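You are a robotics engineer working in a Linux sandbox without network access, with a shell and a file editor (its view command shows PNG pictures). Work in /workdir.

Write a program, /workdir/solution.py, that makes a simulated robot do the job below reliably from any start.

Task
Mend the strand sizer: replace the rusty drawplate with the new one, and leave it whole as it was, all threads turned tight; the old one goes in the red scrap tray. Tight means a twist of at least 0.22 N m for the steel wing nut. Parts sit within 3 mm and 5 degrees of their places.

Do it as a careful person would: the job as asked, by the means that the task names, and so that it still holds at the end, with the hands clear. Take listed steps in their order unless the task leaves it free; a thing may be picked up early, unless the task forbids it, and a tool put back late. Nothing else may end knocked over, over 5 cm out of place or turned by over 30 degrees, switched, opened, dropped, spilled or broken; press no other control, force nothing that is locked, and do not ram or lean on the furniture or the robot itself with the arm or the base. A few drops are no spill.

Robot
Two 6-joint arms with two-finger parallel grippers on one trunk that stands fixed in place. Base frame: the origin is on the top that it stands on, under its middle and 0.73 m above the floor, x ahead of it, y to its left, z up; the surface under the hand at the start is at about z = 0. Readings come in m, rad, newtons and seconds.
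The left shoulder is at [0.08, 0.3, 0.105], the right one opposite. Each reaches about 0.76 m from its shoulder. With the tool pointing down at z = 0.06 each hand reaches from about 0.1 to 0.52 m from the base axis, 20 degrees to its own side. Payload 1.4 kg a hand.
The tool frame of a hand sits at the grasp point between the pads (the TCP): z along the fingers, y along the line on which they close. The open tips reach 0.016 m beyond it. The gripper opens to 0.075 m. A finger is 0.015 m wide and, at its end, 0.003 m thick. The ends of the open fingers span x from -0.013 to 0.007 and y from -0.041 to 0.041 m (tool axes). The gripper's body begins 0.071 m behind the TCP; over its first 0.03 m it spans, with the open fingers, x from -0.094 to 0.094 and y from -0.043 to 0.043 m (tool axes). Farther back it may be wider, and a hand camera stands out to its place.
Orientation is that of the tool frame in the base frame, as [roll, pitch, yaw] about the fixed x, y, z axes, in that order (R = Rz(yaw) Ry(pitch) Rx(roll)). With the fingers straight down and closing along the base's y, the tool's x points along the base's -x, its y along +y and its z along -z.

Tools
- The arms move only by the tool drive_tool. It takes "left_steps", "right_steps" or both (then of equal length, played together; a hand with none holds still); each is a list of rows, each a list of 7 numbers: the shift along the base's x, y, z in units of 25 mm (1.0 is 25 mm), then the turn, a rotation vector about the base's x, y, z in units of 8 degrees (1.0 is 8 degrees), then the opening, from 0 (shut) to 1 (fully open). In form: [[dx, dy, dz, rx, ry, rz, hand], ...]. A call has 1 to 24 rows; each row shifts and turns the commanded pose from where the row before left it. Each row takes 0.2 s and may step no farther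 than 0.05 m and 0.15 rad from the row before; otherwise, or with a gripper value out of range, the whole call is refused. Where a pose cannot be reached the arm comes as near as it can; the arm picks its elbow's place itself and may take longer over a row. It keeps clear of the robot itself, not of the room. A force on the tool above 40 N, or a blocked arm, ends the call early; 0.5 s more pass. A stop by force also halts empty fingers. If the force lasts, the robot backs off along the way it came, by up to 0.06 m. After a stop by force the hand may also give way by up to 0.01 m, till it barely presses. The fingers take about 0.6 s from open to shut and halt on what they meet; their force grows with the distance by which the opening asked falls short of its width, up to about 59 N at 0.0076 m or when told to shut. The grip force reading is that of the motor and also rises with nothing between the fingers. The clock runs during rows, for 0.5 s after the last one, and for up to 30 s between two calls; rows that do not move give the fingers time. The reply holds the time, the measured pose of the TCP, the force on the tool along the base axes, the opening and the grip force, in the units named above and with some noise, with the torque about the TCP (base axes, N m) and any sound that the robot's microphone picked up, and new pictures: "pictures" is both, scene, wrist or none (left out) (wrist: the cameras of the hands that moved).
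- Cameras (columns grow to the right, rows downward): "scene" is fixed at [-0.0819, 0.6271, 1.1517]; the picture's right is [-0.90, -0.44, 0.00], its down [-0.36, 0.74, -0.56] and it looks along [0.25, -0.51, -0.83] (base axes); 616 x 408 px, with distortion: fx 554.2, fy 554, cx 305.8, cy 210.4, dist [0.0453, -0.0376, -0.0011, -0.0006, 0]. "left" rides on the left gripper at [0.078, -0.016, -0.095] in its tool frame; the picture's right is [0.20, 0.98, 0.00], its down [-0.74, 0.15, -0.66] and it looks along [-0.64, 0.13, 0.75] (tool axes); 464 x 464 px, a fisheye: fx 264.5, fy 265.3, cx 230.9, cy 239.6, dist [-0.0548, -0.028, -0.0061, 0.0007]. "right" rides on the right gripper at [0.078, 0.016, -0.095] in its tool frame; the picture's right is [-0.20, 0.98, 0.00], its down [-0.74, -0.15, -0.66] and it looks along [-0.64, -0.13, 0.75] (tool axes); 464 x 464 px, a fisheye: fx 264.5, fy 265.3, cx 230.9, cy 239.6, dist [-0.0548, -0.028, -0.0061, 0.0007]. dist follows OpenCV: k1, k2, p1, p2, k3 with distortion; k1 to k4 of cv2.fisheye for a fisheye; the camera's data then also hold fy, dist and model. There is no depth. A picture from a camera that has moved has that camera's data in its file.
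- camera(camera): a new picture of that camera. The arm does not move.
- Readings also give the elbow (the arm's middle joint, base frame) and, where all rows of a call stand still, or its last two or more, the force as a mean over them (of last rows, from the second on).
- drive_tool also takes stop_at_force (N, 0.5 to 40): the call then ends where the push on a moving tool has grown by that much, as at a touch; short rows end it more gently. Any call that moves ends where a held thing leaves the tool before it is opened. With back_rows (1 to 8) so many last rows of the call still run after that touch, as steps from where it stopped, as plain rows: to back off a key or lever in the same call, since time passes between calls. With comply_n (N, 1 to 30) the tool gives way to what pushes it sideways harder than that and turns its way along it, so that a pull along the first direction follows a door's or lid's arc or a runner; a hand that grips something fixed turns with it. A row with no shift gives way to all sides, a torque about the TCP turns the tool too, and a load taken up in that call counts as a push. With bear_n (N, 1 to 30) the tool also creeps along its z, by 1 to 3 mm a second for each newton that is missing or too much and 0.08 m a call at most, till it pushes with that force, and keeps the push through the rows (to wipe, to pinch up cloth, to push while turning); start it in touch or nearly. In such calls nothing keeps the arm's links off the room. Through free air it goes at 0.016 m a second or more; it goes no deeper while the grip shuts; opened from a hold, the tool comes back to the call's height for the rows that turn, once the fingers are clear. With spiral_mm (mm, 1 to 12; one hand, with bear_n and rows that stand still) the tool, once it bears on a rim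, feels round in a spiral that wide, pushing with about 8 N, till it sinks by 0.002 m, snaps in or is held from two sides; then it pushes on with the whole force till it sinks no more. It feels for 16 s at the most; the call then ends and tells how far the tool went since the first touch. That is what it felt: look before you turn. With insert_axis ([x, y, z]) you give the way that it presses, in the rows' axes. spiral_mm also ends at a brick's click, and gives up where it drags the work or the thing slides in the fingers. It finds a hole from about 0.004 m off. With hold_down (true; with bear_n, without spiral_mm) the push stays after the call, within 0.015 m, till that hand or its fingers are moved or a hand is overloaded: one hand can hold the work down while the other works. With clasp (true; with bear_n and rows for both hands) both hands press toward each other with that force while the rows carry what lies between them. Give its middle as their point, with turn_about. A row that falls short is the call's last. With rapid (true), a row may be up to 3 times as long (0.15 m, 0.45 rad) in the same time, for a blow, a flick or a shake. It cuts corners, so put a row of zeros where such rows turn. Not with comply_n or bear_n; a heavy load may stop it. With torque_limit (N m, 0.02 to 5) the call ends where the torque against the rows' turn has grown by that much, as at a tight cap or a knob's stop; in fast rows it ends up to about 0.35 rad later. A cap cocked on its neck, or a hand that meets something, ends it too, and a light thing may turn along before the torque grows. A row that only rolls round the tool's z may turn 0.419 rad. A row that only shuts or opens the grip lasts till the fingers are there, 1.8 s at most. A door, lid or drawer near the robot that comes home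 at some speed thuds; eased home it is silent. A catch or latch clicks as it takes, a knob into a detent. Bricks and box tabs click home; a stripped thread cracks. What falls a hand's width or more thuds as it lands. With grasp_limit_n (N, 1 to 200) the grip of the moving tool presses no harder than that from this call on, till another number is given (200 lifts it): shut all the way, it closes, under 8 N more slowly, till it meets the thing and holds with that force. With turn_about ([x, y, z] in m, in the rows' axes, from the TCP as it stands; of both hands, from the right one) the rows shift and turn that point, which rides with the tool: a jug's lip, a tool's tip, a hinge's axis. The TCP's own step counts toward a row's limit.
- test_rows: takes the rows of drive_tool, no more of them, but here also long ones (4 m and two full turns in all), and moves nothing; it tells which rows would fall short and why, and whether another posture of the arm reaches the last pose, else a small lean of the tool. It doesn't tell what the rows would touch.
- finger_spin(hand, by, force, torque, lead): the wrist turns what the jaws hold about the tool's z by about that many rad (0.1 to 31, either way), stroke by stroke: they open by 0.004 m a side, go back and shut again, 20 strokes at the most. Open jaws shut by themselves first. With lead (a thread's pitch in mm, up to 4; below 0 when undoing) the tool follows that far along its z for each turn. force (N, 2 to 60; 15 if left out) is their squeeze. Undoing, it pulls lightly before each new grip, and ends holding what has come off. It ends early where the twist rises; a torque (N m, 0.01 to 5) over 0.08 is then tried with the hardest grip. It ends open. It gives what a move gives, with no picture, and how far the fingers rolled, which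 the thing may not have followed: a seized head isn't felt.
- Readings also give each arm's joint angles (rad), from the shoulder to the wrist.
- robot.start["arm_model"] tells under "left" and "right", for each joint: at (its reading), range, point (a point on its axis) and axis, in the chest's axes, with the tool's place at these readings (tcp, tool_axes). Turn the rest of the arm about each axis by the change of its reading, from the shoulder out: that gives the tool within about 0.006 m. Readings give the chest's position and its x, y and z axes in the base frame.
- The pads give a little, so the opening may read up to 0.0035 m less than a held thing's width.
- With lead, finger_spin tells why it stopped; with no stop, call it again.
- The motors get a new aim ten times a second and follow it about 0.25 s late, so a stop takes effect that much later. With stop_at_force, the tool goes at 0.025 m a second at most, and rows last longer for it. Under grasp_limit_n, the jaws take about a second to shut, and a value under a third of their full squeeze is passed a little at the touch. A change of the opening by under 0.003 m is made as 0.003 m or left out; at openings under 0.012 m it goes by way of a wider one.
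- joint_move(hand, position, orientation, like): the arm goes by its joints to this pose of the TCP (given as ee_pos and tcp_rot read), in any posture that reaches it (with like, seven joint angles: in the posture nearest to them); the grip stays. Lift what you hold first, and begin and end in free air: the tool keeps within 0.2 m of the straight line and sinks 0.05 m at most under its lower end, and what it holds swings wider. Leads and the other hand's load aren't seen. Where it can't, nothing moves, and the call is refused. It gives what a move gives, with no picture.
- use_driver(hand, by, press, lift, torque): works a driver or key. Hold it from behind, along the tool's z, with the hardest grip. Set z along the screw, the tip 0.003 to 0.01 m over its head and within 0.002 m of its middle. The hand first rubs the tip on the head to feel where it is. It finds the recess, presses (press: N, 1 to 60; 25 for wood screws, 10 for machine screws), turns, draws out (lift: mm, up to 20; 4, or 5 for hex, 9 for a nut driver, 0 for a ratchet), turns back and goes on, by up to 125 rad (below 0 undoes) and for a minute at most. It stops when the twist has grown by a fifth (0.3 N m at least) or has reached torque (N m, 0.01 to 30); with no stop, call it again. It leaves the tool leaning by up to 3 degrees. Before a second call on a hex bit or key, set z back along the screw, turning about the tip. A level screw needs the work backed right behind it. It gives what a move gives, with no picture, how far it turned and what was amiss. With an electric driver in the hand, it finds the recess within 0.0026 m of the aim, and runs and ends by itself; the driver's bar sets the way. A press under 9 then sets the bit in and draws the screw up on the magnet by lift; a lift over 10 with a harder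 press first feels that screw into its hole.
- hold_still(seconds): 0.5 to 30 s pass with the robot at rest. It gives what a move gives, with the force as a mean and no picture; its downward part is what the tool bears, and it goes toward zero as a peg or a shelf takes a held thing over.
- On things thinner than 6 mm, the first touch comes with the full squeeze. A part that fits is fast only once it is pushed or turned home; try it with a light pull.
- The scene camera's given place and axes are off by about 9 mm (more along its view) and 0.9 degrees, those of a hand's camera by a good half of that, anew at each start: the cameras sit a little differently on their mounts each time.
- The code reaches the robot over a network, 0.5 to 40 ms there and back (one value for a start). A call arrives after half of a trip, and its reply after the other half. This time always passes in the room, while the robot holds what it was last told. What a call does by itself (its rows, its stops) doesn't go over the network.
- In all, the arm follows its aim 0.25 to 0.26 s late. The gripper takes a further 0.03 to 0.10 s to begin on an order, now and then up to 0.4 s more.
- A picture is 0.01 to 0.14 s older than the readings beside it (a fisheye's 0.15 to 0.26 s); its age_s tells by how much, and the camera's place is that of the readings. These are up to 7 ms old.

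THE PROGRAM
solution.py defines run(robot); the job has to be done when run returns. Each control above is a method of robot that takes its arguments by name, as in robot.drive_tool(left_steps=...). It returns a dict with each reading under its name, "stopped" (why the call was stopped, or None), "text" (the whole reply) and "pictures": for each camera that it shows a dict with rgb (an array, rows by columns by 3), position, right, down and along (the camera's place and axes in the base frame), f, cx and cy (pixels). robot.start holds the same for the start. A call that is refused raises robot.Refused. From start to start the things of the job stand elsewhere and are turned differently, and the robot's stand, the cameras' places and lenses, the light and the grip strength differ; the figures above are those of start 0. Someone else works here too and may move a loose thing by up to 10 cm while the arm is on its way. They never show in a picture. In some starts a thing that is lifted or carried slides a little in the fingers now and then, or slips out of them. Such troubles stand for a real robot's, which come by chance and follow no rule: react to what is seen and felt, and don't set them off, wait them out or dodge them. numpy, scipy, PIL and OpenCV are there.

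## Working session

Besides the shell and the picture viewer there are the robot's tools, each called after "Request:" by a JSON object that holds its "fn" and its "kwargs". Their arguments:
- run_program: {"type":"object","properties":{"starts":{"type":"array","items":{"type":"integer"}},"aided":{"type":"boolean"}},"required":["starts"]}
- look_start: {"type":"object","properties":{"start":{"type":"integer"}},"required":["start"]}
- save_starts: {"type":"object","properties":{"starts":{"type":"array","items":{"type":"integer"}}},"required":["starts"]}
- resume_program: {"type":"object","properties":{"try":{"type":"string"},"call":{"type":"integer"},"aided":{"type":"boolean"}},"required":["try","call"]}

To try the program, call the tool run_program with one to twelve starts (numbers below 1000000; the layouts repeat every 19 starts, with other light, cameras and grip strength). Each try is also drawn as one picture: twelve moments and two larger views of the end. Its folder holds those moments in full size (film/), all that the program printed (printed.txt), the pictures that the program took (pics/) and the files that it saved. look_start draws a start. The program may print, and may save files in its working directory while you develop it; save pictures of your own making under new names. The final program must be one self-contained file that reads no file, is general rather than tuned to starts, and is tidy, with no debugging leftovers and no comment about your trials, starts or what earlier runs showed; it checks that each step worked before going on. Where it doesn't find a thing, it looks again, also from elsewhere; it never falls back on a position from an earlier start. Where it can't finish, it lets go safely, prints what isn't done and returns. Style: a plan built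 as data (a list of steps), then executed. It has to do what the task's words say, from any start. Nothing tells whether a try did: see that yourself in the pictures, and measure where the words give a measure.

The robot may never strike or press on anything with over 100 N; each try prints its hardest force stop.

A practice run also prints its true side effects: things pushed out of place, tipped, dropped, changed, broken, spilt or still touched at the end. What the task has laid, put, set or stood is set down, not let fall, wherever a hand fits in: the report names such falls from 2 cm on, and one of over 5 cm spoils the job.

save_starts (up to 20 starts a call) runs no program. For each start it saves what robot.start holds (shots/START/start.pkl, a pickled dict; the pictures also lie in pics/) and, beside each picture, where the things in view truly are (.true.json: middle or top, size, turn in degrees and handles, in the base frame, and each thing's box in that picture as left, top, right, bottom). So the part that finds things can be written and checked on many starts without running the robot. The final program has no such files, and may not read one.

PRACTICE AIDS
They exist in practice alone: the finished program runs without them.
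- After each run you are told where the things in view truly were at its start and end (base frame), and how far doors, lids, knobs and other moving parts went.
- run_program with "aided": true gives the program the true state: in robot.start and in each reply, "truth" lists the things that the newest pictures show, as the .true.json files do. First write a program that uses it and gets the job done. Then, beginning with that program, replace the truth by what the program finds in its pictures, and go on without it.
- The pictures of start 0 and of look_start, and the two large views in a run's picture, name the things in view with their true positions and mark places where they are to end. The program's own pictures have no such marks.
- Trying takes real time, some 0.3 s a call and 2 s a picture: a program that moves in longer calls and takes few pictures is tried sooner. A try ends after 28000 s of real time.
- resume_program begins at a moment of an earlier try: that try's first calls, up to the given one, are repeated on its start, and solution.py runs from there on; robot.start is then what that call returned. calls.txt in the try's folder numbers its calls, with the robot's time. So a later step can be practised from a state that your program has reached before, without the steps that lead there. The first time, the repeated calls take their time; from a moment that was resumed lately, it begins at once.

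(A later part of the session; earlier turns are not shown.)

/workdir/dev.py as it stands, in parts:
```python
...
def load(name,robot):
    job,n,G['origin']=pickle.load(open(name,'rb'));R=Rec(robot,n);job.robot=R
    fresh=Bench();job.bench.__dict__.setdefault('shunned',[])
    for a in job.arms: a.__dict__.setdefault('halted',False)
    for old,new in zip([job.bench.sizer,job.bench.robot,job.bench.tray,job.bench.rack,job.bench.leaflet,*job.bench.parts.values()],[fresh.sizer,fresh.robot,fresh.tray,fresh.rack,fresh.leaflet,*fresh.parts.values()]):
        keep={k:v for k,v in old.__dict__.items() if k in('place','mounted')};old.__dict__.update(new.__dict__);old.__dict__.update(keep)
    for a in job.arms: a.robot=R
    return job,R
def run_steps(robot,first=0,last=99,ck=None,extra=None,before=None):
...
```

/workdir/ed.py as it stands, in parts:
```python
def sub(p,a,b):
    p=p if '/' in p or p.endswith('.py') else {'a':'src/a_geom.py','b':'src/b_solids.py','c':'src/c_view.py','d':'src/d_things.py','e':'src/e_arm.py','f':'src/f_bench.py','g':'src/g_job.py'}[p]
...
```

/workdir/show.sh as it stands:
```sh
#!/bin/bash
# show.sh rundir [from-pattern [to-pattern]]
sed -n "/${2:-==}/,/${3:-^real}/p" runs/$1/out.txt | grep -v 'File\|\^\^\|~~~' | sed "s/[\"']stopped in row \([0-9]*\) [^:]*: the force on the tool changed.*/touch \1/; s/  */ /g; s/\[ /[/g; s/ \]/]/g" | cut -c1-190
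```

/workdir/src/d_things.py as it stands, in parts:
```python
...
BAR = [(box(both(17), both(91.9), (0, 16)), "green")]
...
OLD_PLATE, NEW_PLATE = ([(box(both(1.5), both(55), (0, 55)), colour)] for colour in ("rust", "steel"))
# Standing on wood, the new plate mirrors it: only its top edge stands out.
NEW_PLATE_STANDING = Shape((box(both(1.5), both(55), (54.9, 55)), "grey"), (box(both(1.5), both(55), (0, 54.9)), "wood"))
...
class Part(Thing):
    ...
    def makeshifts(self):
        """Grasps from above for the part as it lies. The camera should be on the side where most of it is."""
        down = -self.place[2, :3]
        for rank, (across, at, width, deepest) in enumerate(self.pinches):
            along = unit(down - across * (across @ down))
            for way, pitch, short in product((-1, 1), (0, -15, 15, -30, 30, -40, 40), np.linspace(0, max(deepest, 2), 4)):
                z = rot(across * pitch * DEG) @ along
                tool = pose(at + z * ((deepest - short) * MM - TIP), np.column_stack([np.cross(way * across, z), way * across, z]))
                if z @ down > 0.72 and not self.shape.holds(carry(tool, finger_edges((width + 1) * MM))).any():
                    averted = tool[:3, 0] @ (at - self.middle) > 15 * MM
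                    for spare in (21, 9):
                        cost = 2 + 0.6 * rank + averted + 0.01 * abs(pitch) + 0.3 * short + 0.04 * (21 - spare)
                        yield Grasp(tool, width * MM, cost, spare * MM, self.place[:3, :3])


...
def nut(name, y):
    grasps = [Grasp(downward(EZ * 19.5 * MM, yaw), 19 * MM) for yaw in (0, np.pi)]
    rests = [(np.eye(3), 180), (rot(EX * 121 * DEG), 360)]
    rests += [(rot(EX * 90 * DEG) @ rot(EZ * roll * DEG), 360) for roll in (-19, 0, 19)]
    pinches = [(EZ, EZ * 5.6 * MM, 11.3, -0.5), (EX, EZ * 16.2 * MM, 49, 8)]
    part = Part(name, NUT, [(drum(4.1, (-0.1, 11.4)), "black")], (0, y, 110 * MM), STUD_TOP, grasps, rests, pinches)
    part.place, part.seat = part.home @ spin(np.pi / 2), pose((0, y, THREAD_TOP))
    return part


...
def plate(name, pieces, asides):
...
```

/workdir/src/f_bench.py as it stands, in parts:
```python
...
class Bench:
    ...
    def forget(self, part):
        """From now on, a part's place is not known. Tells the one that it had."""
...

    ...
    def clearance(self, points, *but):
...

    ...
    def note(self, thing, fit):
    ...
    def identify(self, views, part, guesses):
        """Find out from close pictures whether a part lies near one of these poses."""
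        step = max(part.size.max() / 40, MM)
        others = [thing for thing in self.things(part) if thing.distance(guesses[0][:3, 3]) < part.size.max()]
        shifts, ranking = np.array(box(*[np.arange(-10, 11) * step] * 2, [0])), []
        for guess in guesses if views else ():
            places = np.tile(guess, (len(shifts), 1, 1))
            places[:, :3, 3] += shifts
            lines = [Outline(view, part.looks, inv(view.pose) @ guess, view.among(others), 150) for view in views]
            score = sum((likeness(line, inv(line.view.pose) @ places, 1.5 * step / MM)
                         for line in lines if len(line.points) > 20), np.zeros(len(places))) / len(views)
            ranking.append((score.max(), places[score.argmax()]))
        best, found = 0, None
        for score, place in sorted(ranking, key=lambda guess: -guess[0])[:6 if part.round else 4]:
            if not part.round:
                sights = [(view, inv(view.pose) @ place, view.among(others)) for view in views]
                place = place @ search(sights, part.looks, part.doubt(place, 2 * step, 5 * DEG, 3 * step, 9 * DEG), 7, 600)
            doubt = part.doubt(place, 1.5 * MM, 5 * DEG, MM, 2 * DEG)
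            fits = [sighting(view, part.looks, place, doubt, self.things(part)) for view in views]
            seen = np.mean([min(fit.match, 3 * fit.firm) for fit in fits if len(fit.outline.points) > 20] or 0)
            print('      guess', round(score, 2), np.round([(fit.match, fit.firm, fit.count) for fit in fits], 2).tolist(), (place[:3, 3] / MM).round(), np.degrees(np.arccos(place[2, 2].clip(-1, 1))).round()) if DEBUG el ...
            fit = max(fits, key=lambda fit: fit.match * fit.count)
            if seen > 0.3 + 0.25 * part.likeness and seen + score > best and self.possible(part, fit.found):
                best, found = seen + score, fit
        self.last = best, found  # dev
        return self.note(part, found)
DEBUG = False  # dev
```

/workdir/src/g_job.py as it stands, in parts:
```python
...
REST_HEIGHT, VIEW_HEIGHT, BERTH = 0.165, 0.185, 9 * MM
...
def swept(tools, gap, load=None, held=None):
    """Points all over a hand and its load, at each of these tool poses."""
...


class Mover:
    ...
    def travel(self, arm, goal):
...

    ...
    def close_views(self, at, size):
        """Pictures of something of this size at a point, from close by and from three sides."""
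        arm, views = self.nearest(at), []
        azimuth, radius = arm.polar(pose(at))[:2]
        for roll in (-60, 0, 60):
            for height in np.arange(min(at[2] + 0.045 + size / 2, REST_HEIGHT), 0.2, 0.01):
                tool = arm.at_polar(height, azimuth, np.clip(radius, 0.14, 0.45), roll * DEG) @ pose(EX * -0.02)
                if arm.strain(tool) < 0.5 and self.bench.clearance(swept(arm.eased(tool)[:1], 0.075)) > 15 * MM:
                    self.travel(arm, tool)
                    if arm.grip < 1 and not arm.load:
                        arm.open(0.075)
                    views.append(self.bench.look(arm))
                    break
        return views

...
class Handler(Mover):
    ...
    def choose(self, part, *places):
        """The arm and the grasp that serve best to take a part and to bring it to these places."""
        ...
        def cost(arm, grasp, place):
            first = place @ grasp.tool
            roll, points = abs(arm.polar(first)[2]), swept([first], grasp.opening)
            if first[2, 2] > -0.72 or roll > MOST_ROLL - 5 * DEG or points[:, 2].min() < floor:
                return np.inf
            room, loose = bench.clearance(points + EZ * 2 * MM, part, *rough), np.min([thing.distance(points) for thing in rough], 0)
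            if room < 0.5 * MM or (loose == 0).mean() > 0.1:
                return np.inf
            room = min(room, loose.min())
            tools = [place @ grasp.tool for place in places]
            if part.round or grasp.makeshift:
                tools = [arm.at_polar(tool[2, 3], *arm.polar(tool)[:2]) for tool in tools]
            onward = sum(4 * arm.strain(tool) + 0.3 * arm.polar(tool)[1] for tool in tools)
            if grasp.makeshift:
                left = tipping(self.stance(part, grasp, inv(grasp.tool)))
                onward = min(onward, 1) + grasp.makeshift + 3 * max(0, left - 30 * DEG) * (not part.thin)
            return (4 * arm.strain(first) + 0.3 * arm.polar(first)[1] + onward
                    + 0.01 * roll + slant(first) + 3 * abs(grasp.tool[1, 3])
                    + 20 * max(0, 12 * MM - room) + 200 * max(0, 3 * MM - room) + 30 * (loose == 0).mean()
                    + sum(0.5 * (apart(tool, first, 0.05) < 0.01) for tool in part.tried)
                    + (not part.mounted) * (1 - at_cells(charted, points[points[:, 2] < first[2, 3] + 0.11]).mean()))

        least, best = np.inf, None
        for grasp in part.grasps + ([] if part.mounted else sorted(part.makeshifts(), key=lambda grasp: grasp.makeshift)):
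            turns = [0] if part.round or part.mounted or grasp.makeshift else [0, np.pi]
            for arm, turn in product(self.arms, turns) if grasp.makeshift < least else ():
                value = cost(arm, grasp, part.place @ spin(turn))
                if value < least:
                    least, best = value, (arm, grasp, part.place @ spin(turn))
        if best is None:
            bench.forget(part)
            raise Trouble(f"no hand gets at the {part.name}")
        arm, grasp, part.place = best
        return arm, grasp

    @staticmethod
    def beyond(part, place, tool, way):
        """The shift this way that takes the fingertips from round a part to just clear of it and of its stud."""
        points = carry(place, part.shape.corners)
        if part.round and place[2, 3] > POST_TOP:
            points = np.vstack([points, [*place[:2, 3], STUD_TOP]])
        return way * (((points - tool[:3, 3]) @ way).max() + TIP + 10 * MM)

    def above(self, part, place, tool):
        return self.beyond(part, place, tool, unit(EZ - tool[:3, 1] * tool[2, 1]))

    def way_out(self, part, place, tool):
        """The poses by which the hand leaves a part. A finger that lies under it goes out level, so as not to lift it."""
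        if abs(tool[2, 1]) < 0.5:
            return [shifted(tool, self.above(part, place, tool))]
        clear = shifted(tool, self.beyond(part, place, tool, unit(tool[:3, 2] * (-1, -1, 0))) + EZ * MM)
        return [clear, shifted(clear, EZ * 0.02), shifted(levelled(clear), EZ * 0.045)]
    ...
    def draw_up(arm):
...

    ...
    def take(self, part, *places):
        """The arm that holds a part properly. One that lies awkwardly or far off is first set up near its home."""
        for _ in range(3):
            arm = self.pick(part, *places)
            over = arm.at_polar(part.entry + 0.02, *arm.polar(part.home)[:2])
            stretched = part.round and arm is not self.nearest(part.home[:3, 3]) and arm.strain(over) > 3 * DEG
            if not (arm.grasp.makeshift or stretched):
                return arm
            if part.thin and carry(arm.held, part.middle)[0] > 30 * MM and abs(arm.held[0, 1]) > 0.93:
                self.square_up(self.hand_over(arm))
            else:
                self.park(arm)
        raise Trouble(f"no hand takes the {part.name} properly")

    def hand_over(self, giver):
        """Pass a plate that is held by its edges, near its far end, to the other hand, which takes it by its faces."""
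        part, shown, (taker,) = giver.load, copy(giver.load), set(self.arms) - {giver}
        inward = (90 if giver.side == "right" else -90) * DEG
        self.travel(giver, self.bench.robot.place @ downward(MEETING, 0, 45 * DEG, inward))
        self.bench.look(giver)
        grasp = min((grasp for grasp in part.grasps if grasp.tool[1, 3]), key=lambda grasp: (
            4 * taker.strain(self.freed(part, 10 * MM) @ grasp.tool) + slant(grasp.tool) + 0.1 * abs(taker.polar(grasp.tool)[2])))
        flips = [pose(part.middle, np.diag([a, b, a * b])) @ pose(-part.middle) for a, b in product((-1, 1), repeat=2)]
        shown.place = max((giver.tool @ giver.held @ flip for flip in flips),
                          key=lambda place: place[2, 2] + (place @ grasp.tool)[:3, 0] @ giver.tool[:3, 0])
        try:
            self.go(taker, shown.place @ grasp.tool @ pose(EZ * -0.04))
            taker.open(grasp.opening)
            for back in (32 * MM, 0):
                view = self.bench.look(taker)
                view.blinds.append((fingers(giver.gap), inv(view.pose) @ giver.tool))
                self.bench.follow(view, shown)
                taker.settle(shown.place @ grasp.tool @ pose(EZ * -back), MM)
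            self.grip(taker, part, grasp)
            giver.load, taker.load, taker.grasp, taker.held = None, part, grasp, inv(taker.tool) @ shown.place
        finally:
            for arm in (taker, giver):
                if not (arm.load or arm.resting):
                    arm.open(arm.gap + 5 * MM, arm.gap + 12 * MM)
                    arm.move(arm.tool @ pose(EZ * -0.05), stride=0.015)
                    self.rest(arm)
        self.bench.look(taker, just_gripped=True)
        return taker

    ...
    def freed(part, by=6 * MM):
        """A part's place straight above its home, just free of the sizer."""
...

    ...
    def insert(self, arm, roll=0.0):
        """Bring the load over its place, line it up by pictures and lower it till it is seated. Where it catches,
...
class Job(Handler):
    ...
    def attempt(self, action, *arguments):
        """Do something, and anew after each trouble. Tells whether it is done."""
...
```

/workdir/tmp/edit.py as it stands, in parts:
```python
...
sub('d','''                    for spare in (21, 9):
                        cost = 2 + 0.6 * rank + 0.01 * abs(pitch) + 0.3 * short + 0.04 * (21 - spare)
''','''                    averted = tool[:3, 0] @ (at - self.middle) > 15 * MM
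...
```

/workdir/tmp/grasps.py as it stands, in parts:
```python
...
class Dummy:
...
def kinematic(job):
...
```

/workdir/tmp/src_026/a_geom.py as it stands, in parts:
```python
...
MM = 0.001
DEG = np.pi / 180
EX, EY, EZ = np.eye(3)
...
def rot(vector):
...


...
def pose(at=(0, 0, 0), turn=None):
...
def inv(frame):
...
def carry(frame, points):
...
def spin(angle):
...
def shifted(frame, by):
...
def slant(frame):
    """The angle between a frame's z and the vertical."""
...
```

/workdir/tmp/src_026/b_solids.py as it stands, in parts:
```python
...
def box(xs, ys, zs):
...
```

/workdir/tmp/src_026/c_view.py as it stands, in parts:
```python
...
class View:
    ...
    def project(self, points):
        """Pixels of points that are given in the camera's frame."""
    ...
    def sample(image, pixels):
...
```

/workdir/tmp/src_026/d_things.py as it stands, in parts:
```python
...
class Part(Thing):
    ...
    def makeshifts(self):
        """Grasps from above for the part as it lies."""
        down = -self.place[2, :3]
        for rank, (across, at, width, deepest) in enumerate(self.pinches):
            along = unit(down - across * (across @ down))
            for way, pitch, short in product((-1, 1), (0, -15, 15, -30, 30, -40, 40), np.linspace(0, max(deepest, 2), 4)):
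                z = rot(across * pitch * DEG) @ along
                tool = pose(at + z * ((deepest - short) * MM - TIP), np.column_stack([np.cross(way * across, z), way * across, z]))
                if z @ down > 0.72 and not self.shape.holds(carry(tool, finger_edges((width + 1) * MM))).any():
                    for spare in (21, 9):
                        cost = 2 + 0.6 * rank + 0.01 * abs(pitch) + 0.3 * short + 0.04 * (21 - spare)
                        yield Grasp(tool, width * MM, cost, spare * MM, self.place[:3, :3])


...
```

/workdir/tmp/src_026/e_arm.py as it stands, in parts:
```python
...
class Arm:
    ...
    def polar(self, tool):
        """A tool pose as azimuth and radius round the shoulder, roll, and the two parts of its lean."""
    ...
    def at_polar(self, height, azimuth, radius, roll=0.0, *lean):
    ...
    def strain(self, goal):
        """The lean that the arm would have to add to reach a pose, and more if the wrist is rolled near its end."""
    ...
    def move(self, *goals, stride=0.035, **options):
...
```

View /workdir/tmp/a.png

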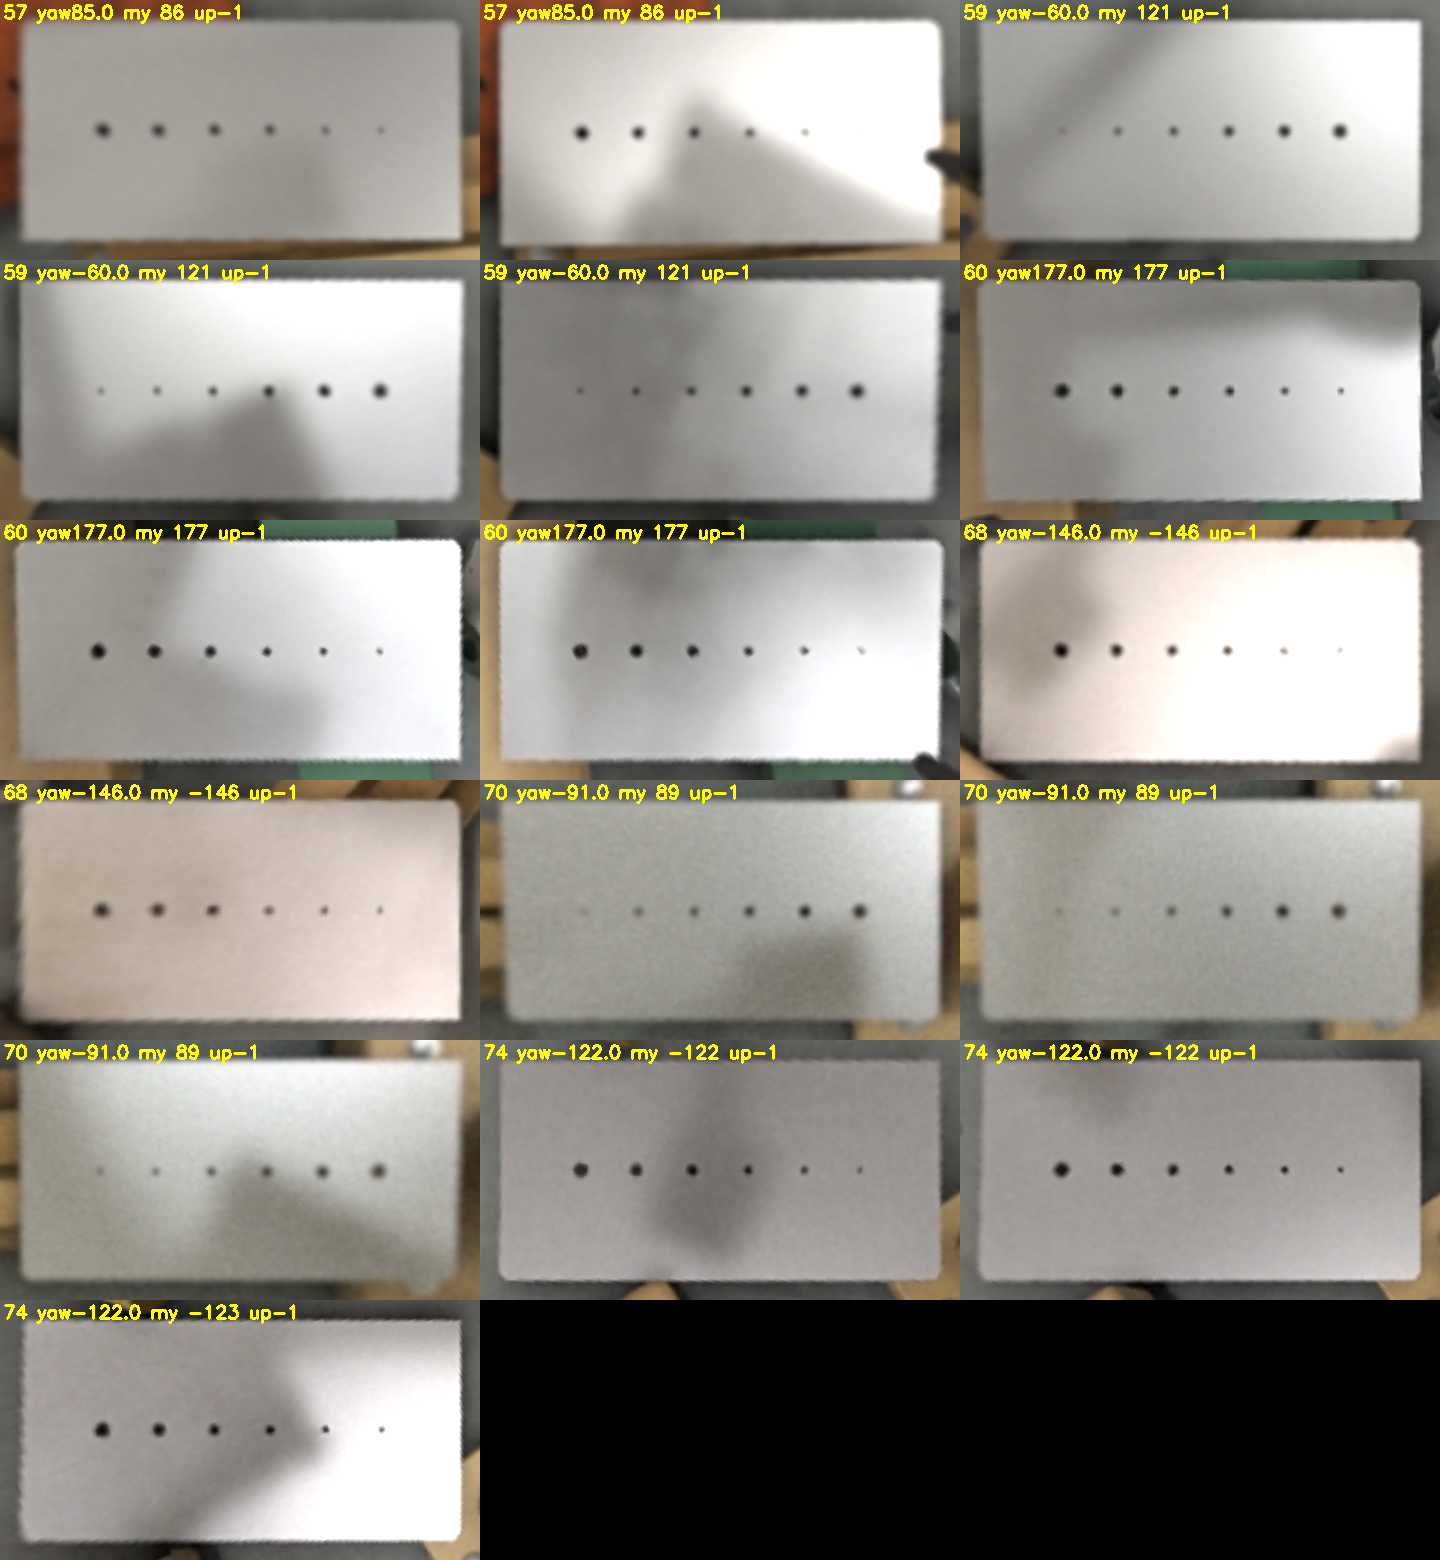

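```bash
cd /workdir && for d in runs/025_start* runs/027_start*; do r=${d#runs/}; echo -n "$r: "; for s in 7 8 9 10 11 12; do echo -n "[$s] "; ./show.sh $r "== $s " "== $((s+1)) " | grep -o " lower #[0-9]* t=[0-9.]* above [-0-9.]*" | awk '{printf "%s ", $5}'; done; echo; done
```

```text
025_start100: [7] 1.3 -3.5 -0.7 [8] -2.1 -0.3 [9] -2.1 0.8 [10] -2.0 -0.4 [11] -2.6 0.9 [12] 3.9 -2.0 1.2 
025_start101: [7] 1.1 -2.4 0.6 [8] -3.1 0.4 [9] -2.8 0.0 [10] -1.9 0.1 [11] -2.4 0.9 [12] -2.7 0.7 
025_start102: [7] -0.8 17.6 -3.1 18.1 -2.8 17.9 -2.6 17.9 -1.9 0.2 32.5 15.7 16.0 17.0 15.0 -2.3 -0.7 [8] -2.5 -0.1 [9] -3.1 0.0 [10] -1.2 0.6 [11] -0.9 -0.2 [12] -1.4 0.4 
025_start103: [7] 1.7 -1.7 -0.1 [8] -1.6 0.3 [9] -1.7 -0.7 [10] -2.5 -0.7 [11] -1.6 -1.1 [12] -1.8 1.7 
025_start104: [7] [8] [9] [10] [11] [12] 
025_start105: [7] -1.9 1.4 [8] -1.7 -0.9 [9] -1.8 -0.0 [10] -2.1 0.4 [11] 3.1 -2.0 -2.3 [12] -1.5 0.8 
025_start106: [7] -1.4 0.8 [8] -1.8 -0.7 [9] -2.7 0.2 [10] [11] [12] 
025_start107: [7] -1.8 1.4 [8] -1.1 1.3 [9] -2.0 -1.3 [10] -2.1 -0.4 [11] -1.9 -0.6 [12] -2.6 -0.5 
025_start108: [7] -1.3 1.1 [8] -0.1 -1.0 [9] -1.1 0.5 [10] -1.4 -0.3 [11] -2.4 -0.2 [12] -0.4 0.9 
025_start109: [7] -2.2 0.1 [8] -2.9 -0.6 [9] -2.2 -0.7 [10] -1.1 -0.3 [11] -3.2 -1.2 [12] -2.2 1.3 
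025_start110: [7] -1.1 1.7 [8] -2.6 1.1 [9] -1.9 -0.2 [10] -0.6 0.1 [11] -1.6 1.6 [12] -0.6 -0.5 
025_start111: [7] -2.3 0.8 [8] -0.7 1.5 [9] -2.8 -0.1 [10] -2.9 -1.0 [11] -0.9 1.0 [12] 5.3 -1.3 2.0 
027_start113: [7] -2.5 1.3 [8] -0.8 0.6 [9] -1.8 -0.2 [10] -2.1 -0.6 [11] -0.6 3.0 [12] 
027_start120: [7] 5.3 -2.7 -2.3 [8] -2.1 -0.2 [9] -2.0 -0.9 [10] -0.8 -0.1 [11] -1.2 -3.4 [12] -2.1 0.3 
027_start121: [7] -1.6 0.7 [8] -1.8 0.7 [9] -2.3 0.0 [10] -1.4 0.9 [11] -1.6 -0.2 [12] 4.9 -1.5 1.8 
027_start122: [7] -1.4 -1.0 [8] -2.4 0.4 [9] -1.4 -0.7 [10] -2.1 -0.9 [11] -2.0 -0.2 [12] -0.9 1.5 
027_start126: [7] 6.9 -2.4 1.1 [8] -2.6 0.1 [9] -1.8 -1.9 [10] -1.4 -0.8 [11] -1.2 1.2 [12] -1.0 1.2 
027_start127: [7] -2.5 -1.8 [8] -1.2 0.1 [9] -1.7 -0.1 [10] -0.7 -0.3 [11] -1.5 0.3 [12] -1.1 0.5 
027_start128: [7] -1.4 1.2 [8] -1.2 -0.4 [9] -2.1 0.5 [10] -2.4 -0.0 [11] -1.1 0.8 [12] -2.0 0.6 
027_start129: [7] -2.5 1.2 [8] -2.1 0.3 [9] -2.1 0.7 [10] -3.1 0.9 [11] -2.5 0.9 [12] -1.0 2.5 
027_start130: [7] -1.9 2.1 [8] -1.3 -0.1 [9] -1.8 -0.4 [10] -1.3 -2.3 [11] -1.4 -0.9 [12] -1.3 1.5 
027_start131: [7] -1.0 -0.1 [8] -3.1 -0.7 [9] -3.1 0.2 [10] -2.8 0.2 [11] -1.9 1.3 [12] 5.6 -0.6 3.0 
027_start132: [7] -1.9 1.3 [8] -2.2 -0.4 [9] -0.6 -0.4 [10] -2.2 -0.8 [11] -1.8 1.4 [12] -1.7 1.7 
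027_start133: [7] -2.3 -1.6 [8] -3.2 0.4 [9] -2.8 -0.2 [10] -1.7 -1.2 [11] -1.5 0.1 [12] -1.4 0.6 
```

```bash
cd /workdir && cat ed.py && python3 - <<'EOF'
from ed import *
sub('d','''                    averted = tool[:3, 0] @ (at - self.middle) > 15 * MM
''','')
sub('d','cost = 2 + 0.6 * rank + averted + 0.01','cost = 2 + 0.6 * rank + 0.01')
sub('d','"""Grasps from above for the part as it lies. The camera should be on the side where most of it is."""','"""Grasps from above for the part as it lies."""')
sub('d','pinches = [(EZ, EZ * 5.6 * MM, 11.3, -0.5), (EX, EZ * 16.2 * MM, 49, 8)]','pinches = [(EZ, EZ * 5.6 * MM, 11.3, -0.5), (EY, EZ * 5.6 * MM, 19, 2), (EX, EZ * 16.2 * MM, 49, 8)]')
sub('d','''# Standing on wood, the new''','''# A plate's holes lie in this strip, and grow wider toward its y.
HOLES = np.array(box([0], np.arange(-40, 41), np.arange(23, 33))) * MM
# Standing on wood, the new''')
sub('f','''        self.last = best, found  # dev
        return self.note(part, found)
''','''        self.last = best, found  # dev
        if self.note(part, found) and part.thin:
            self.tell_ends(views, part)
        return found is not None

    @staticmethod
    def tell_ends(views, plate):
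        """See from the holes in a plate's face which way round it lies."""
        lopsided = 0
        for view in views:
            pits = cv2.morphologyEx(np.log(view.smooth.mean(2) + 8), cv2.MORPH_BLACKHAT, np.ones((13, 13), np.uint8))
            lopsided += view.sample(pits, view.project(carry(inv(view.pose) @ plate.place, HOLES))) ** 2 @ HOLES[:, 1]
        print('      lopsided', lopsided)  # dev
        plate.place = plate.place @ spin(np.pi * (lopsided < 0))
''')
sub('g','''            for height in np.arange(min(at[2] + 0.045 + size / 2, REST_HEIGHT), 0.2, 0.01):
                tool = arm.at_polar(height, azimuth, np.clip(radius, 0.14, 0.45), roll * DEG) @ pose(EX * -0.02)
''','''            for back, height in product((0, 0.05, 0.1), np.arange(min(at[2] + 0.045 + size / 2, REST_HEIGHT), 0.2, 0.01)):
                tool = arm.at_polar(height, azimuth, np.clip(radius - back, 0.14, 0.45), roll * DEG) @ pose(EX * -0.02)
''')
sub('g','''                onward = min(onward, 1) + grasp.makeshift + 3 * max(0, left - 30 * DEG) * (not part.thin)
''','''                onward = min(onward, 1) + grasp.makeshift + 3 * max(0, left - 30 * DEG) * (not part.thin)
                onward += 2 * (part is bench.new and not self.passable(arm, part, grasp))
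''')
sub('g','''            turns = [0] if part.round or part.mounted or grasp.makeshift else [0, np.pi]
''','''            turns = [0, np.pi] if part.pieces is BAR and not (part.mounted or grasp.makeshift) else [0]
''')
sub('g','''                value = cost(arm, grasp, part.place @ spin(turn))
''','''                value = cost(arm, grasp, part.place @ spin(turn)) + 0.3 * turn
''')
sub('g','''            if part.thin and carry(arm.held, part.middle)[0] > 30 * MM and abs(arm.held[0, 1]) > 0.93:
''','''            if part.thin and self.passable(arm, part, arm.grasp):
''')
sub('g','''    def hand_over(self, giver):
        """Pass a plate that is held by its edges, near its far end, to the other hand, which takes it by its faces."""
''','''    @staticmethod
    def passable(arm, plate, grasp):
        """Whether a plate, held by its edges, sticks out on the camera's side, and with that end which belongs on
        the other hand's side of the sizer."""
        return carry(inv(grasp.tool), plate.middle)[0] > 30 * MM and grasp.tool[1, 0] * np.sign(arm.shoulder[1]) < -0.93

    def hand_over(self, giver):
        """Pass a plate that is held by its edges to the other hand, which takes it by its faces."""
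''')
sub('g','''        grasp = min((grasp for grasp in part.grasps if grasp.tool[1, 3]), key=lambda grasp: (
            4 * taker.strain(self.freed(part, 10 * MM) @ grasp.tool) + slant(grasp.tool) + 0.1 * abs(taker.polar(grasp.tool)[2])))
        flips = [pose(part.middle, np.diag([a, b, a * b])) @ pose(-part.middle) for a, b in product((-1, 1), repeat=2)]
        shown.place = max((giver.tool @ giver.held @ flip for flip in flips),
                          key=lambda place: place[2, 2] + (place @ grasp.tool)[:3, 0] @ giver.tool[:3, 0])
''','''        grasp = min((grasp for grasp in part.grasps if grasp.tool[1, 3] * giver.held[0, 1] > 0),
                    key=lambda grasp: 4 * taker.strain(self.freed(part, 10 * MM) @ grasp.tool) + slant(grasp.tool))
        shown.place = giver.tool @ giver.held
        if shown.place[2, 2] < 0:
            shown.place = shown.place @ pose(2 * part.middle, rot(EY * np.pi))
''')
EOF
python3 - <<'EOF'
import sys; sys.path.insert(0,'/workdir'); 
from dv import *
from g_job import *
p=plate('x',NEW_PLATE,(0,))
for g in p.grasps[::6]: print(g.tool[:3,3]*1000, g.tool[:3,0].round(2))
EOF
cat tmp/grasps.py | head -50
```

```text
def sub(p,a,b):
    p=p if '/' in p or p.endswith('.py') else {'a':'src/a_geom.py','b':'src/b_solids.py','c':'src/c_view.py','d':'src/d_things.py','e':'src/e_arm.py','f':'src/f_bench.py','g':'src/g_job.py'}[p]
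    s=open(p).read();assert s.count(a)==1,(p,s.count(a),a);open(p,'w').write(s.replace(a,b))
def cut(p,a,b,new):
    """replace from marker a up to (not including) marker b"""
    p=p if '/' in p or p.endswith('.py') else {'a':'src/a_geom.py','b':'src/b_solids.py','c':'src/c_view.py','d':'src/d_things.py','e':'src/e_arm.py','f':'src/f_bench.py','g':'src/g_job.py'}[p]
    s=open(p).read();assert s.count(a)==1,(p,s.count(a),a);i=s.index(a);j=s.index(b,i+1) if b else len(s);open(p,'w').write(s[:i]+new+s[j:])
[ 0.  0. 50.] [-0.    0.98  0.17]
[ 0. 15. 50.] [-0.    0.98  0.17]
[ 0.  0. 50.] [-0.   -0.98  0.17]
[  0. -15.  50.] [-0.   -0.98  0.17]
import sys;sys.path.insert(0,'/workdir')
import dev
from dev import *
class Dummy:
    start={};Refused=Exception
def job_of(x,places,mounted):
    job,R=dev.load(x['dir']+'/end.pkl',Dummy());b=job.bench
    for t in [b.sizer,b.tray,b.rack,b.leaflet,*b.parts.values()]: t.place=places.get(t.name)
    for p in b.parts.values(): p.mounted=mounted[p.name]
    for a in job.arms: a.load=None
    return job
def kinematic(job):
    for a in job.arms:
        def drive(aims,grips=None,a=a,**k):
            for aim in aims:
                q=a.chain.inverse(aim,a.angles)
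                if q is None or a.chain.leeway(q)<0: print('UNREACHABLE ROW',end=' ');continue
                if abs(q-a.angles).max()>.6: print('JUMP',np.degrees(q-a.angles).round(),end=' ')
                a.angles=q;a.aim=a.reading=aim;a.path.append(a.tool)
        a.drive=drive;a.path=[];a.aim=a.reading
dev.G['R']=None
def cases(*ends):
    for f in ('nut','bar'):
        for x,P,places,mounted in pickle.load(open(f'/workdir/tmp/poses_{f}.pkl','rb')):
            if x['part'].endswith(ends):
                job=job_of(x,places,mounted);part=job.bench.parts[x['part']];part.place,part.mounted=P,False
                yield x,job,part
if __name__=='__main__':
  for x,job,part in cases(*sys.argv[1:]):
    t0=time.time();P=part.place
    print(x['s'],x['part'][:7],(carry(P,part.middle)*1000).round(),f'tilt {np.degrees(np.arccos(P[2,2].clip(-1,1))):.0f}',end=' ')
    try:
        arm,g=job.choose(part,job.freed(part));T=P@g.tool
        print(arm.side,f'w {g.width*1000:.0f}/{g.opening*1000:.0f} ms {g.makeshift:.2f} lean {np.degrees(slant(T)):.0f} roll {np.degrees(arm.polar(T)[2]):.0f} strain {np.degrees(arm.strain(T)):.0f}',end=' ')
        if g.makeshift and part.size[0]>.01:
            kinematic(job);job.travel(arm,shifted(T,job.above(part,P,T)));arm.move(T);arm.gap=g.width
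            held=inv(g.tool);part.place=None;arm.load,arm.grasp,arm.held=part,g,held;job.draw_up(arm);arm.path=[]
            Q=job.parking(arm,part,g,held);T=Q@g.tool;job.travel(arm,shifted(levelled(T),EZ*.03));arm.move(shifted(T,EZ*.015))
            print(f'rows {len(arm.path)} top {max(t[2,3] for t in arm.path)*1000:.0f} clear {job.bench.clearance(swept(arm.path,arm.gap,part,held),part)*1000:.0f}',end=' ')
            print(f'-> {(Q[:3,3]*1000).round()} tilt {np.degrees(np.arccos(Q[2,2].clip(-1,1))):.0f} lean {np.degrees(slant(T)):.0f} roll {np.degrees(arm.polar(T)[2]):.0f} r {arm.polar(T)[1]:.2f}',end=' ')
    except Trouble as e: print('TROUBLE',e,end=' ')
    print(f'{time.time()-t0:.1f}s')
```

```bash
cd /workdir && export OMP_NUM_THREADS=1 OPENBLAS_NUM_THREADS=1 && cat > tmp/c7.py <<'EOF'
from grasps import *
import glob
for d in sorted(glob.glob('/workdir/runs/02[57]_start*')):
    try: job,R=dev.load(d+'/ck7.pkl',Dummy())
    except Exception as e: continue
    s=int(d.split('start')[-1]);part=job.bench.new;kinematic(job)
    arm,g=job.choose(part,job.freed(part),part.home);T=part.place@g.tool;U=job.freed(part,10*MM)@g.tool
    job.travel(arm,shifted(T,job.above(part,part.place,T)));arm.move(T);arm.gap=g.width
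    held=inv(g.tool);part.place=None;arm.load,arm.grasp,arm.held=part,g,held;job.draw_up(arm);arm.path=[]
    job.travel(arm,shifted(job.freed(part,10*MM),EX*-.045)@g.tool);job.travel(arm,U)
    print(s,s%19,arm.side,g.tool[:3,3]*1000,f'lean {np.degrees(slant(T)):.0f} rolls {np.degrees(arm.polar(T)[2]):.0f} {np.degrees(arm.polar(U)[2]):.0f} strain {np.degrees(arm.strain(T)):.1f} {np.degrees(arm.strain(U)):.1f} rows {len(arm.path)} clear {job.bench.clearance(swept(arm.path,arm.gap,part,held),part)*1000:.0f}')
EOF
timeout 550 python3 tmp/c7.py
```

```text
100 5 right [ 0.  0. 50.] lean 5 rolls 75 36 strain 0.0 0.0 rows 21 clear 10
101 6 right [ 0.  0. 50.] lean 0 rolls 87 31 strain 0.0 0.0 rows 22 clear 10
102 7 right [ 0.  0. 50.] lean 0 rolls 103 40 strain 0.0 0.0 rows 21 clear 10
103 8 right [ 0.  0. 50.] lean 0 rolls 88 41 strain 0.0 0.0 rows 21 clear 10
105 10 right [ 0.  0. 50.] lean 0 rolls 87 39 strain 0.0 0.0 rows 21 clear 10
106 11 right [ 0.  0. 50.] lean 0 rolls 131 35 strain 0.3 0.0 rows 30 clear 8
107 12 right [ 0.  0. 50.] lean 0 rolls 86 32 strain 0.0 0.0 rows 21 clear 10
108 13 right [ 0.  0. 50.] lean 0 rolls 118 46 strain 0.0 0.0 rows 21 clear 10
109 14 right [ 0.  0. 50.] lean 0 rolls 86 30 strain 0.0 0.0 rows 23 clear 10
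110 15 right [ 0.  0. 50.] lean 0 rolls 103 40 strain 0.0 0.0 rows 21 clear 10
111 16 right [ 0.  0. 50.] lean 0 rolls 87 32 strain 0.0 0.0 rows 22 clear 10
113 18 right [ 0.  0. 50.] lean 0 rolls 88 40 strain 0.0 0.0 rows 21 clear 10
120 6 right [ 0.  0. 50.] lean 0 rolls 86 31 strain 0.0 0.0 rows 22 clear 10
121 7 right [ 0.  0. 50.] lean 0 rolls 104 40 strain 0.0 0.0 rows 21 clear 10
122 8 right [ 0.  0. 50.] lean 0 rolls 88 41 strain 0.0 0.0 rows 21 clear 10
126 12 right [ 0.  0. 50.] lean 0 rolls 86 32 strain 0.0 0.0 rows 21 clear 10
127 13 right [ 0.  0. 50.] lean 0 rolls 119 46 strain 0.0 0.0 rows 22 clear 10
128 14 right [ 0.  0. 50.] lean 0 rolls 86 30 strain 0.0 0.0 rows 23 clear 10
129 15 right [ 0.  0. 50.] lean 0 rolls 103 40 strain 0.0 0.0 rows 21 clear 10
130 16 right [ 0.  0. 50.] lean 0 rolls 87 32 strain 0.0 0.0 rows 22 clear 10
131 17 right [ 0.  0. 50.] lean 5 rolls 76 36 strain 0.0 0.0 rows 21 clear 10
132 18 right [ 0.  0. 50.] lean 0 rolls 88 40 strain 0.0 0.0 rows 21 clear 10
133 0 right [ 0.  0. 50.] lean 0 rolls 85 32 strain 0.0 0.0 rows 21 clear 10
```

```bash
cd /workdir && export OMP_NUM_THREADS=1 OPENBLAS_NUM_THREADS=1 && tail -3 runs/027_start113/calls.txt; ./show.sh 027_start113 "== 11" | grep -v "look\|felt\|go #" | head -70; python3 - <<'EOF'
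import sys; sys.path.insert(0,'/workdir/tmp')
from grasps import *
job,R=dev.load('/workdir/runs/027_start113/end.pkl',Dummy());print(R.n)
for p in job.bench.parts.values(): print(p.name,p.mounted,None if p.place is None else p.place[:3,3]*1000,p.last_known)
EOF
```

```text
1067 2053.5 s drive_tool
1068 2054.5 s drive_tool
1069 2056.6 s drive_tool
== 11 screw_on left wing nut call 382 t=605.5 real 1712
 choose #382 t=605.5 left wing nut left [0. 0. 19.5] w 19/40 makeshift 0.00 lean 0 roll -52
 follow #387 t=611.8 left wing nut True [100.35 100.81 -2.71 0. -0. 93.9]
 settle #388 t=616.0 miss 1.1 tool [100.09 99.96 45.22] roll -50 lag [-0.9 0.2 -0.2] F [-2.09 1.91 0.2] Tz 0.00 gap 39.6
 follow #390 t=617.6 left wing nut True [100.04 100.07 -2.35 -0. -0. 93.96]
 settle #391 t=619.0 miss 0.9 tool [100.73 99.67 17.26] roll -49 lag [-0.5 -2.1 1.1] F [0.69 -2.6 1.] Tz -0.00 gap 39.6
 grip #392 t=620.1 tool [101.4 99.78 16.63] roll -49 lag [0.2 -2. 0.5] F [2.09 -1.11 2.2] Tz -0.04 gap 17.8
 truth [(' wing nut', 101, 103, 35, -87.0, 0)]
 lift #394 t=621.7 tool [101.17 100.9 39.89] roll -49 lag [-0.1 -0.9 -2.1] F [-0.1 0.6 -0.2] Tz -0.04 gap 17.8
 truth [(' wing nut', 0, 70, 149, 38.0, 1)]
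 settle #398 t=633.4 miss 0.9 tool [-1.11 74.36 151.39] roll 89 lag [0.3 -1.3 -0.3] F [0.9 -0.5 0.3] Tz -0.03 gap 17.8
 truth [(' wing nut', -3, 72, 147, 38.0, 1)]
 settle #401 t=635.5 miss 0.4 tool [-0.22 74.42 148.38] roll 89 lag [0.2 -0.7 0.3] F [-0.99 1.41 -0.4] Tz -0.01 gap 17.8
 lower #403 t=637.6 above -0.6 tool [-0.23 74.82 139.57] roll 90 lag [0.4 -0.6 1.9] F [1.59 -1.51 5.9] Tz -0.05 gap 17.8
 ! 404 [touch 4
 lower #404 t=638.9 above 3.0 tool [-1.21 74.11 139.67] roll 90 lag [0. 0. 0.] F [-0.69 1.5 0.4] Tz 0.03 gap 17.8
 stroke #406 t=642.2 None z 116.9 tool [1.65 75.1 139.45] roll -90 lag [1.9 1. 3.2] F [-1.9 0.21 9.3] Tz 0.04 gap 17.8
Trouble: the fingers did not close on the left wing nut
 truth [(' wing nut', 156, 133, 12, 58.0, 0), ('ss collar', -1, 74, 103, -80.0, 0)]
 settle #414 t=650.5 miss 1.7 tool [1.14 74.92 164.87] roll 93 lag [1.2 1.1 -0.7] F [0.9 -0.5 0.9] Tz -0.01 gap 64.4
 follow_nut #416 t=653.1 left wing nut False [0. 74. 116.88 -0. -0. 42.99]
 settle #418 t=655.9 miss 0.7 tool [0.1 73.71 135.88] roll 93 lag [0.3 1.3 -1.2] F [-0.39 1.5 -1.9] Tz -0.02 gap 64.4
Trouble: the left wing nut is not on its stud
 identify #429 t=674.2 left wing nut near [0. 74. 117.5] False merit 0.00 None
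 oddities #436 t=687.3 view 432 278@[156. 125. 0.] 107@[-239. 4. 0.] 80@[56. 74. 0.]
 oddities #436 t=687.3 view 434 215@[154. 128. 0.]
 oddities #436 t=687.3 view 436 234@[156. 132. 0.] 64@[16. 166. 0.]
 oddities #443 t=699.6 view 439 233@[154. 124. 0.] 192@[-41. 263. 20.] 128@[-341. 92. 0.]
 oddities #443 t=699.6 view 441 374@[-41. 259. 14.] 225@[153. 128. 0.]
 oddities #443 t=699.6 view 443 279@[149. 132. 0.]
 oddities #450 t=712.8 view 446 110@[-38. 329. 22.] 90@[-41. 261. 21.]
 oddities #450 t=712.8 view 448 387@[-41. 261. 15.] 102@[-40. 330. 15.] 74@[-41. 214. 12.]
 oddities #450 t=712.8 view 450 132@[148. 135. 0.] 127@[-41. 258. 14.]
 identify #450 t=712.8 left wing nut near [-40.91 261.22 0.] False merit 0.00 None
 oddities #459 t=739.3 view 455 270@[-340. -7. 0.] 141@[-344. -93. 0.] 92@[-285. -15. 0.]
 oddities #459 t=739.3 view 457 
 oddities #459 t=739.3 view 459 228@[151. 122. 0.] 142@[-340. -225. 0.]
 oddities #467 t=755.6 view 464 101@[-343. -110. 0.]
 oddities #467 t=755.6 view 467 202@[-343. 23. 0.] 198@[-349. -355. 0.] 99@[-340. -404. 0.]
 oddities #476 t=774.5 view 472 312@[152. 126. 0.]
 oddities #476 t=774.5 view 474 85@[156. 117. 0.]
 oddities #476 t=774.5 view 476 133@[-21. -125. 0.] 86@[-289. -16. 0.]
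 oddities #484 t=796.0 view 480 345@[157. 126. 0.] 92@[-234. 11. 0.]
 oddities #484 t=796.0 view 482 314@[155. 127. 0.]
 oddities #484 t=796.0 view 484 321@[156. 128. 0.]
 oddities #491 t=809.6 view 487 163@[155. 117. 0.] 120@[45. -101. 0.] 73@[51. -32. 0.]
 oddities #491 t=809.6 view 489 392@[154. 132. 0.] 108@[44. -102. 0.]
 oddities #491 t=809.6 view 491 395@[154. 136. 0.] 187@[39. -112. 0.] 132@[-19. -124. 0.]
 oddities #500 t=825.3 view 494 
 oddities #500 t=825.3 view 497 124@[-21. -122. 0.] 69@[30. -119. 0.]
 oddities #500 t=825.3 view 500 305@[152. 132. 0.] 129@[-21. -122. 0.]
 identify #500 t=825.3 left wing nut near [29.64 -118.73 22.] False merit 0.00 None
 oddities #507 t=848.8 view 504 447@[157. 125. 0.] 128@[50. 71. 0.] 74@[70. 175. 0.]
 oddities #507 t=848.8 view 507 403@[157. 128. 0.]
 oddities #510 t=855.9 view 510 2548@[53. 326. 1.] 1600@[-3. 332. 1.] 1520@[188. 348. 0.]
 oddities #517 t=866.0 view 513 
 oddities #517 t=866.0 view 515 
 oddities #517 t=866.0 view 517 
 oddities #523 t=878.1 view 519 
 oddities #523 t=878.1 view 521 
 oddities #523 t=878.1 view 523 
Trouble: the left wing nut is nowhere to be seen
 identify #533 t=896.5 left wing nut near [0. 74. 117.5] False merit 0.00 None
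 oddities #540 t=909.1 view 536 281@[156. 124. 0.] 128@[-234. 10. 0.] 65@[45. 95. 0.]
 oddities #540 t=909.1 view 538 208@[155. 129. 0.]
 oddities #540 t=909.1 view 540 213@[156. 129. 0.]
 oddities #547 t=921.3 view 543 252@[-41. 262. 22.] 194@[154. 125. 0.] 113@[-342. 92. 0.]
 oddities #547 t=921.3 view 545 362@[-41. 256. 14.] 242@[153. 126. 0.]
 oddities #547 t=921.3 view 547 253@[150. 132. 0.]
 oddities #554 t=934.0 view 550 103@[-39. 325. 22.] 90@[-41. 261. 22.]
1069
right wing nut False [110.41 -70.85   2.69] [ 0.   -0.07  0.11]
left wing nut False None [0.   0.07 0.11]
right collar True [  0. -74.  96.] [ 0.   -0.07  0.1 ]
left collar True [ 0. 74. 96.] [0.   0.07 0.1 ]
clamp bar True [ 0.  0. 80.] [0.   0.   0.08]
rusty plate False [-23.52 257.58   6.34] [0.   0.   0.02]
new plate True [ 0.   0.  24.3] [0.   0.   0.02]
```

```bash
cd /workdir && sed -n 405,416p runs/027_start113/calls.txt && cat > solution.py <<'EOF'
import sys,os; sys.path.insert(0,'/workdir'); sys.path.insert(0,'/workdir/tmp')
import dev
from dev import *
def extra(job,R):
    for a in job.arms:
        a.take(R.start);a.aim=a.reading;a.grip=a.gap/.075
    job.arms[0].resting=False;job.arms[1].resting=True
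    nut=job.bench.parts['left wing nut'];nut.place=nut.seat;job.bench.forget(nut)
    print(job.attempt(job.recover,False))
    if nut.place is not None: print(job.attempt(job.screw_on,nut))
def run(robot):
    dev.run_steps(robot,11,12,ck='027_start113',extra=extra)
EOF
```

```text
405 639.6 s drive_tool
406 642.2 s drive_tool
407 645.0 s drive_tool
408 646.1 s drive_tool
409 647.0 s drive_tool
410 648.0 s drive_tool
411 648.8 s drive_tool
412 649.6 s drive_tool
413 650.5 s drive_tool
414 650.6 s camera
415 653.1 s drive_tool
416 653.2 s camera
```

Request:
{"fn": "resume_program", "kwargs": {"try": "027_start113", "call": 410, "aided": true}}

```text
start 113: the program ran to its end; ended at 858 s after 127 calls; force stops 0; side effects: none; picture: runs/029_start113/film.png
truly, at the start (base frame, m): new drawplate middle [0.28, -0.29, 0.034], turned -90.0 degrees; green clamp bar middle [0.28, -0.04, 0.088], turned -90.0 degrees; brass collar middle [0.28, 0.034, 0.103], turned -90.0 degrees; brass collar middle [0.28, -0.114, 0.103], turned -90.0 degrees; steel wing nut middle [0.28, 0.034, 0.122], turned -90.0 degrees; steel wing nut middle [0.28, -0.114, 0.122], turned -90.0 degrees; rusty drawplate middle [0.28, -0.04, 0.052], turned -90.0 degrees; sizer scrap top [0.3, 0.22, 0.004], turned -90.0 degrees; red scrap tray middle [0.3, 0.22, 0.015], turned -90.0 degrees; leaflet middle [0.56, 0.004, 0.133], turned -82.0 degrees; narrow key stave middle [0.385, 0.72, 0.073], turned 180.0 degrees
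truly, at the end (base frame, m): new drawplate middle [0.28, -0.04, 0.052], turned -90.0 degrees; green clamp bar middle [0.28, -0.04, 0.088], turned -90.0 degrees; brass collar middle [0.279, 0.034, 0.103], turned -80.0 degrees; brass collar middle [0.28, -0.115, 0.103], turned -173.0 degrees; steel wing nut middle [0.28, 0.034, 0.122], turned 180.0 degrees; steel wing nut middle [0.39, -0.111, 0.012], turned -120.0 degrees; rusty drawplate middle [0.283, 0.218, 0.005], turned -90.0 degrees; sizer scrap top [0.3, 0.22, 0.004], turned -90.0 degrees; red scrap tray middle [0.3, 0.22, 0.015], turned -90.0 degrees; leaflet middle [0.566, 0.004, 0.133], turned -83.0 degrees
```

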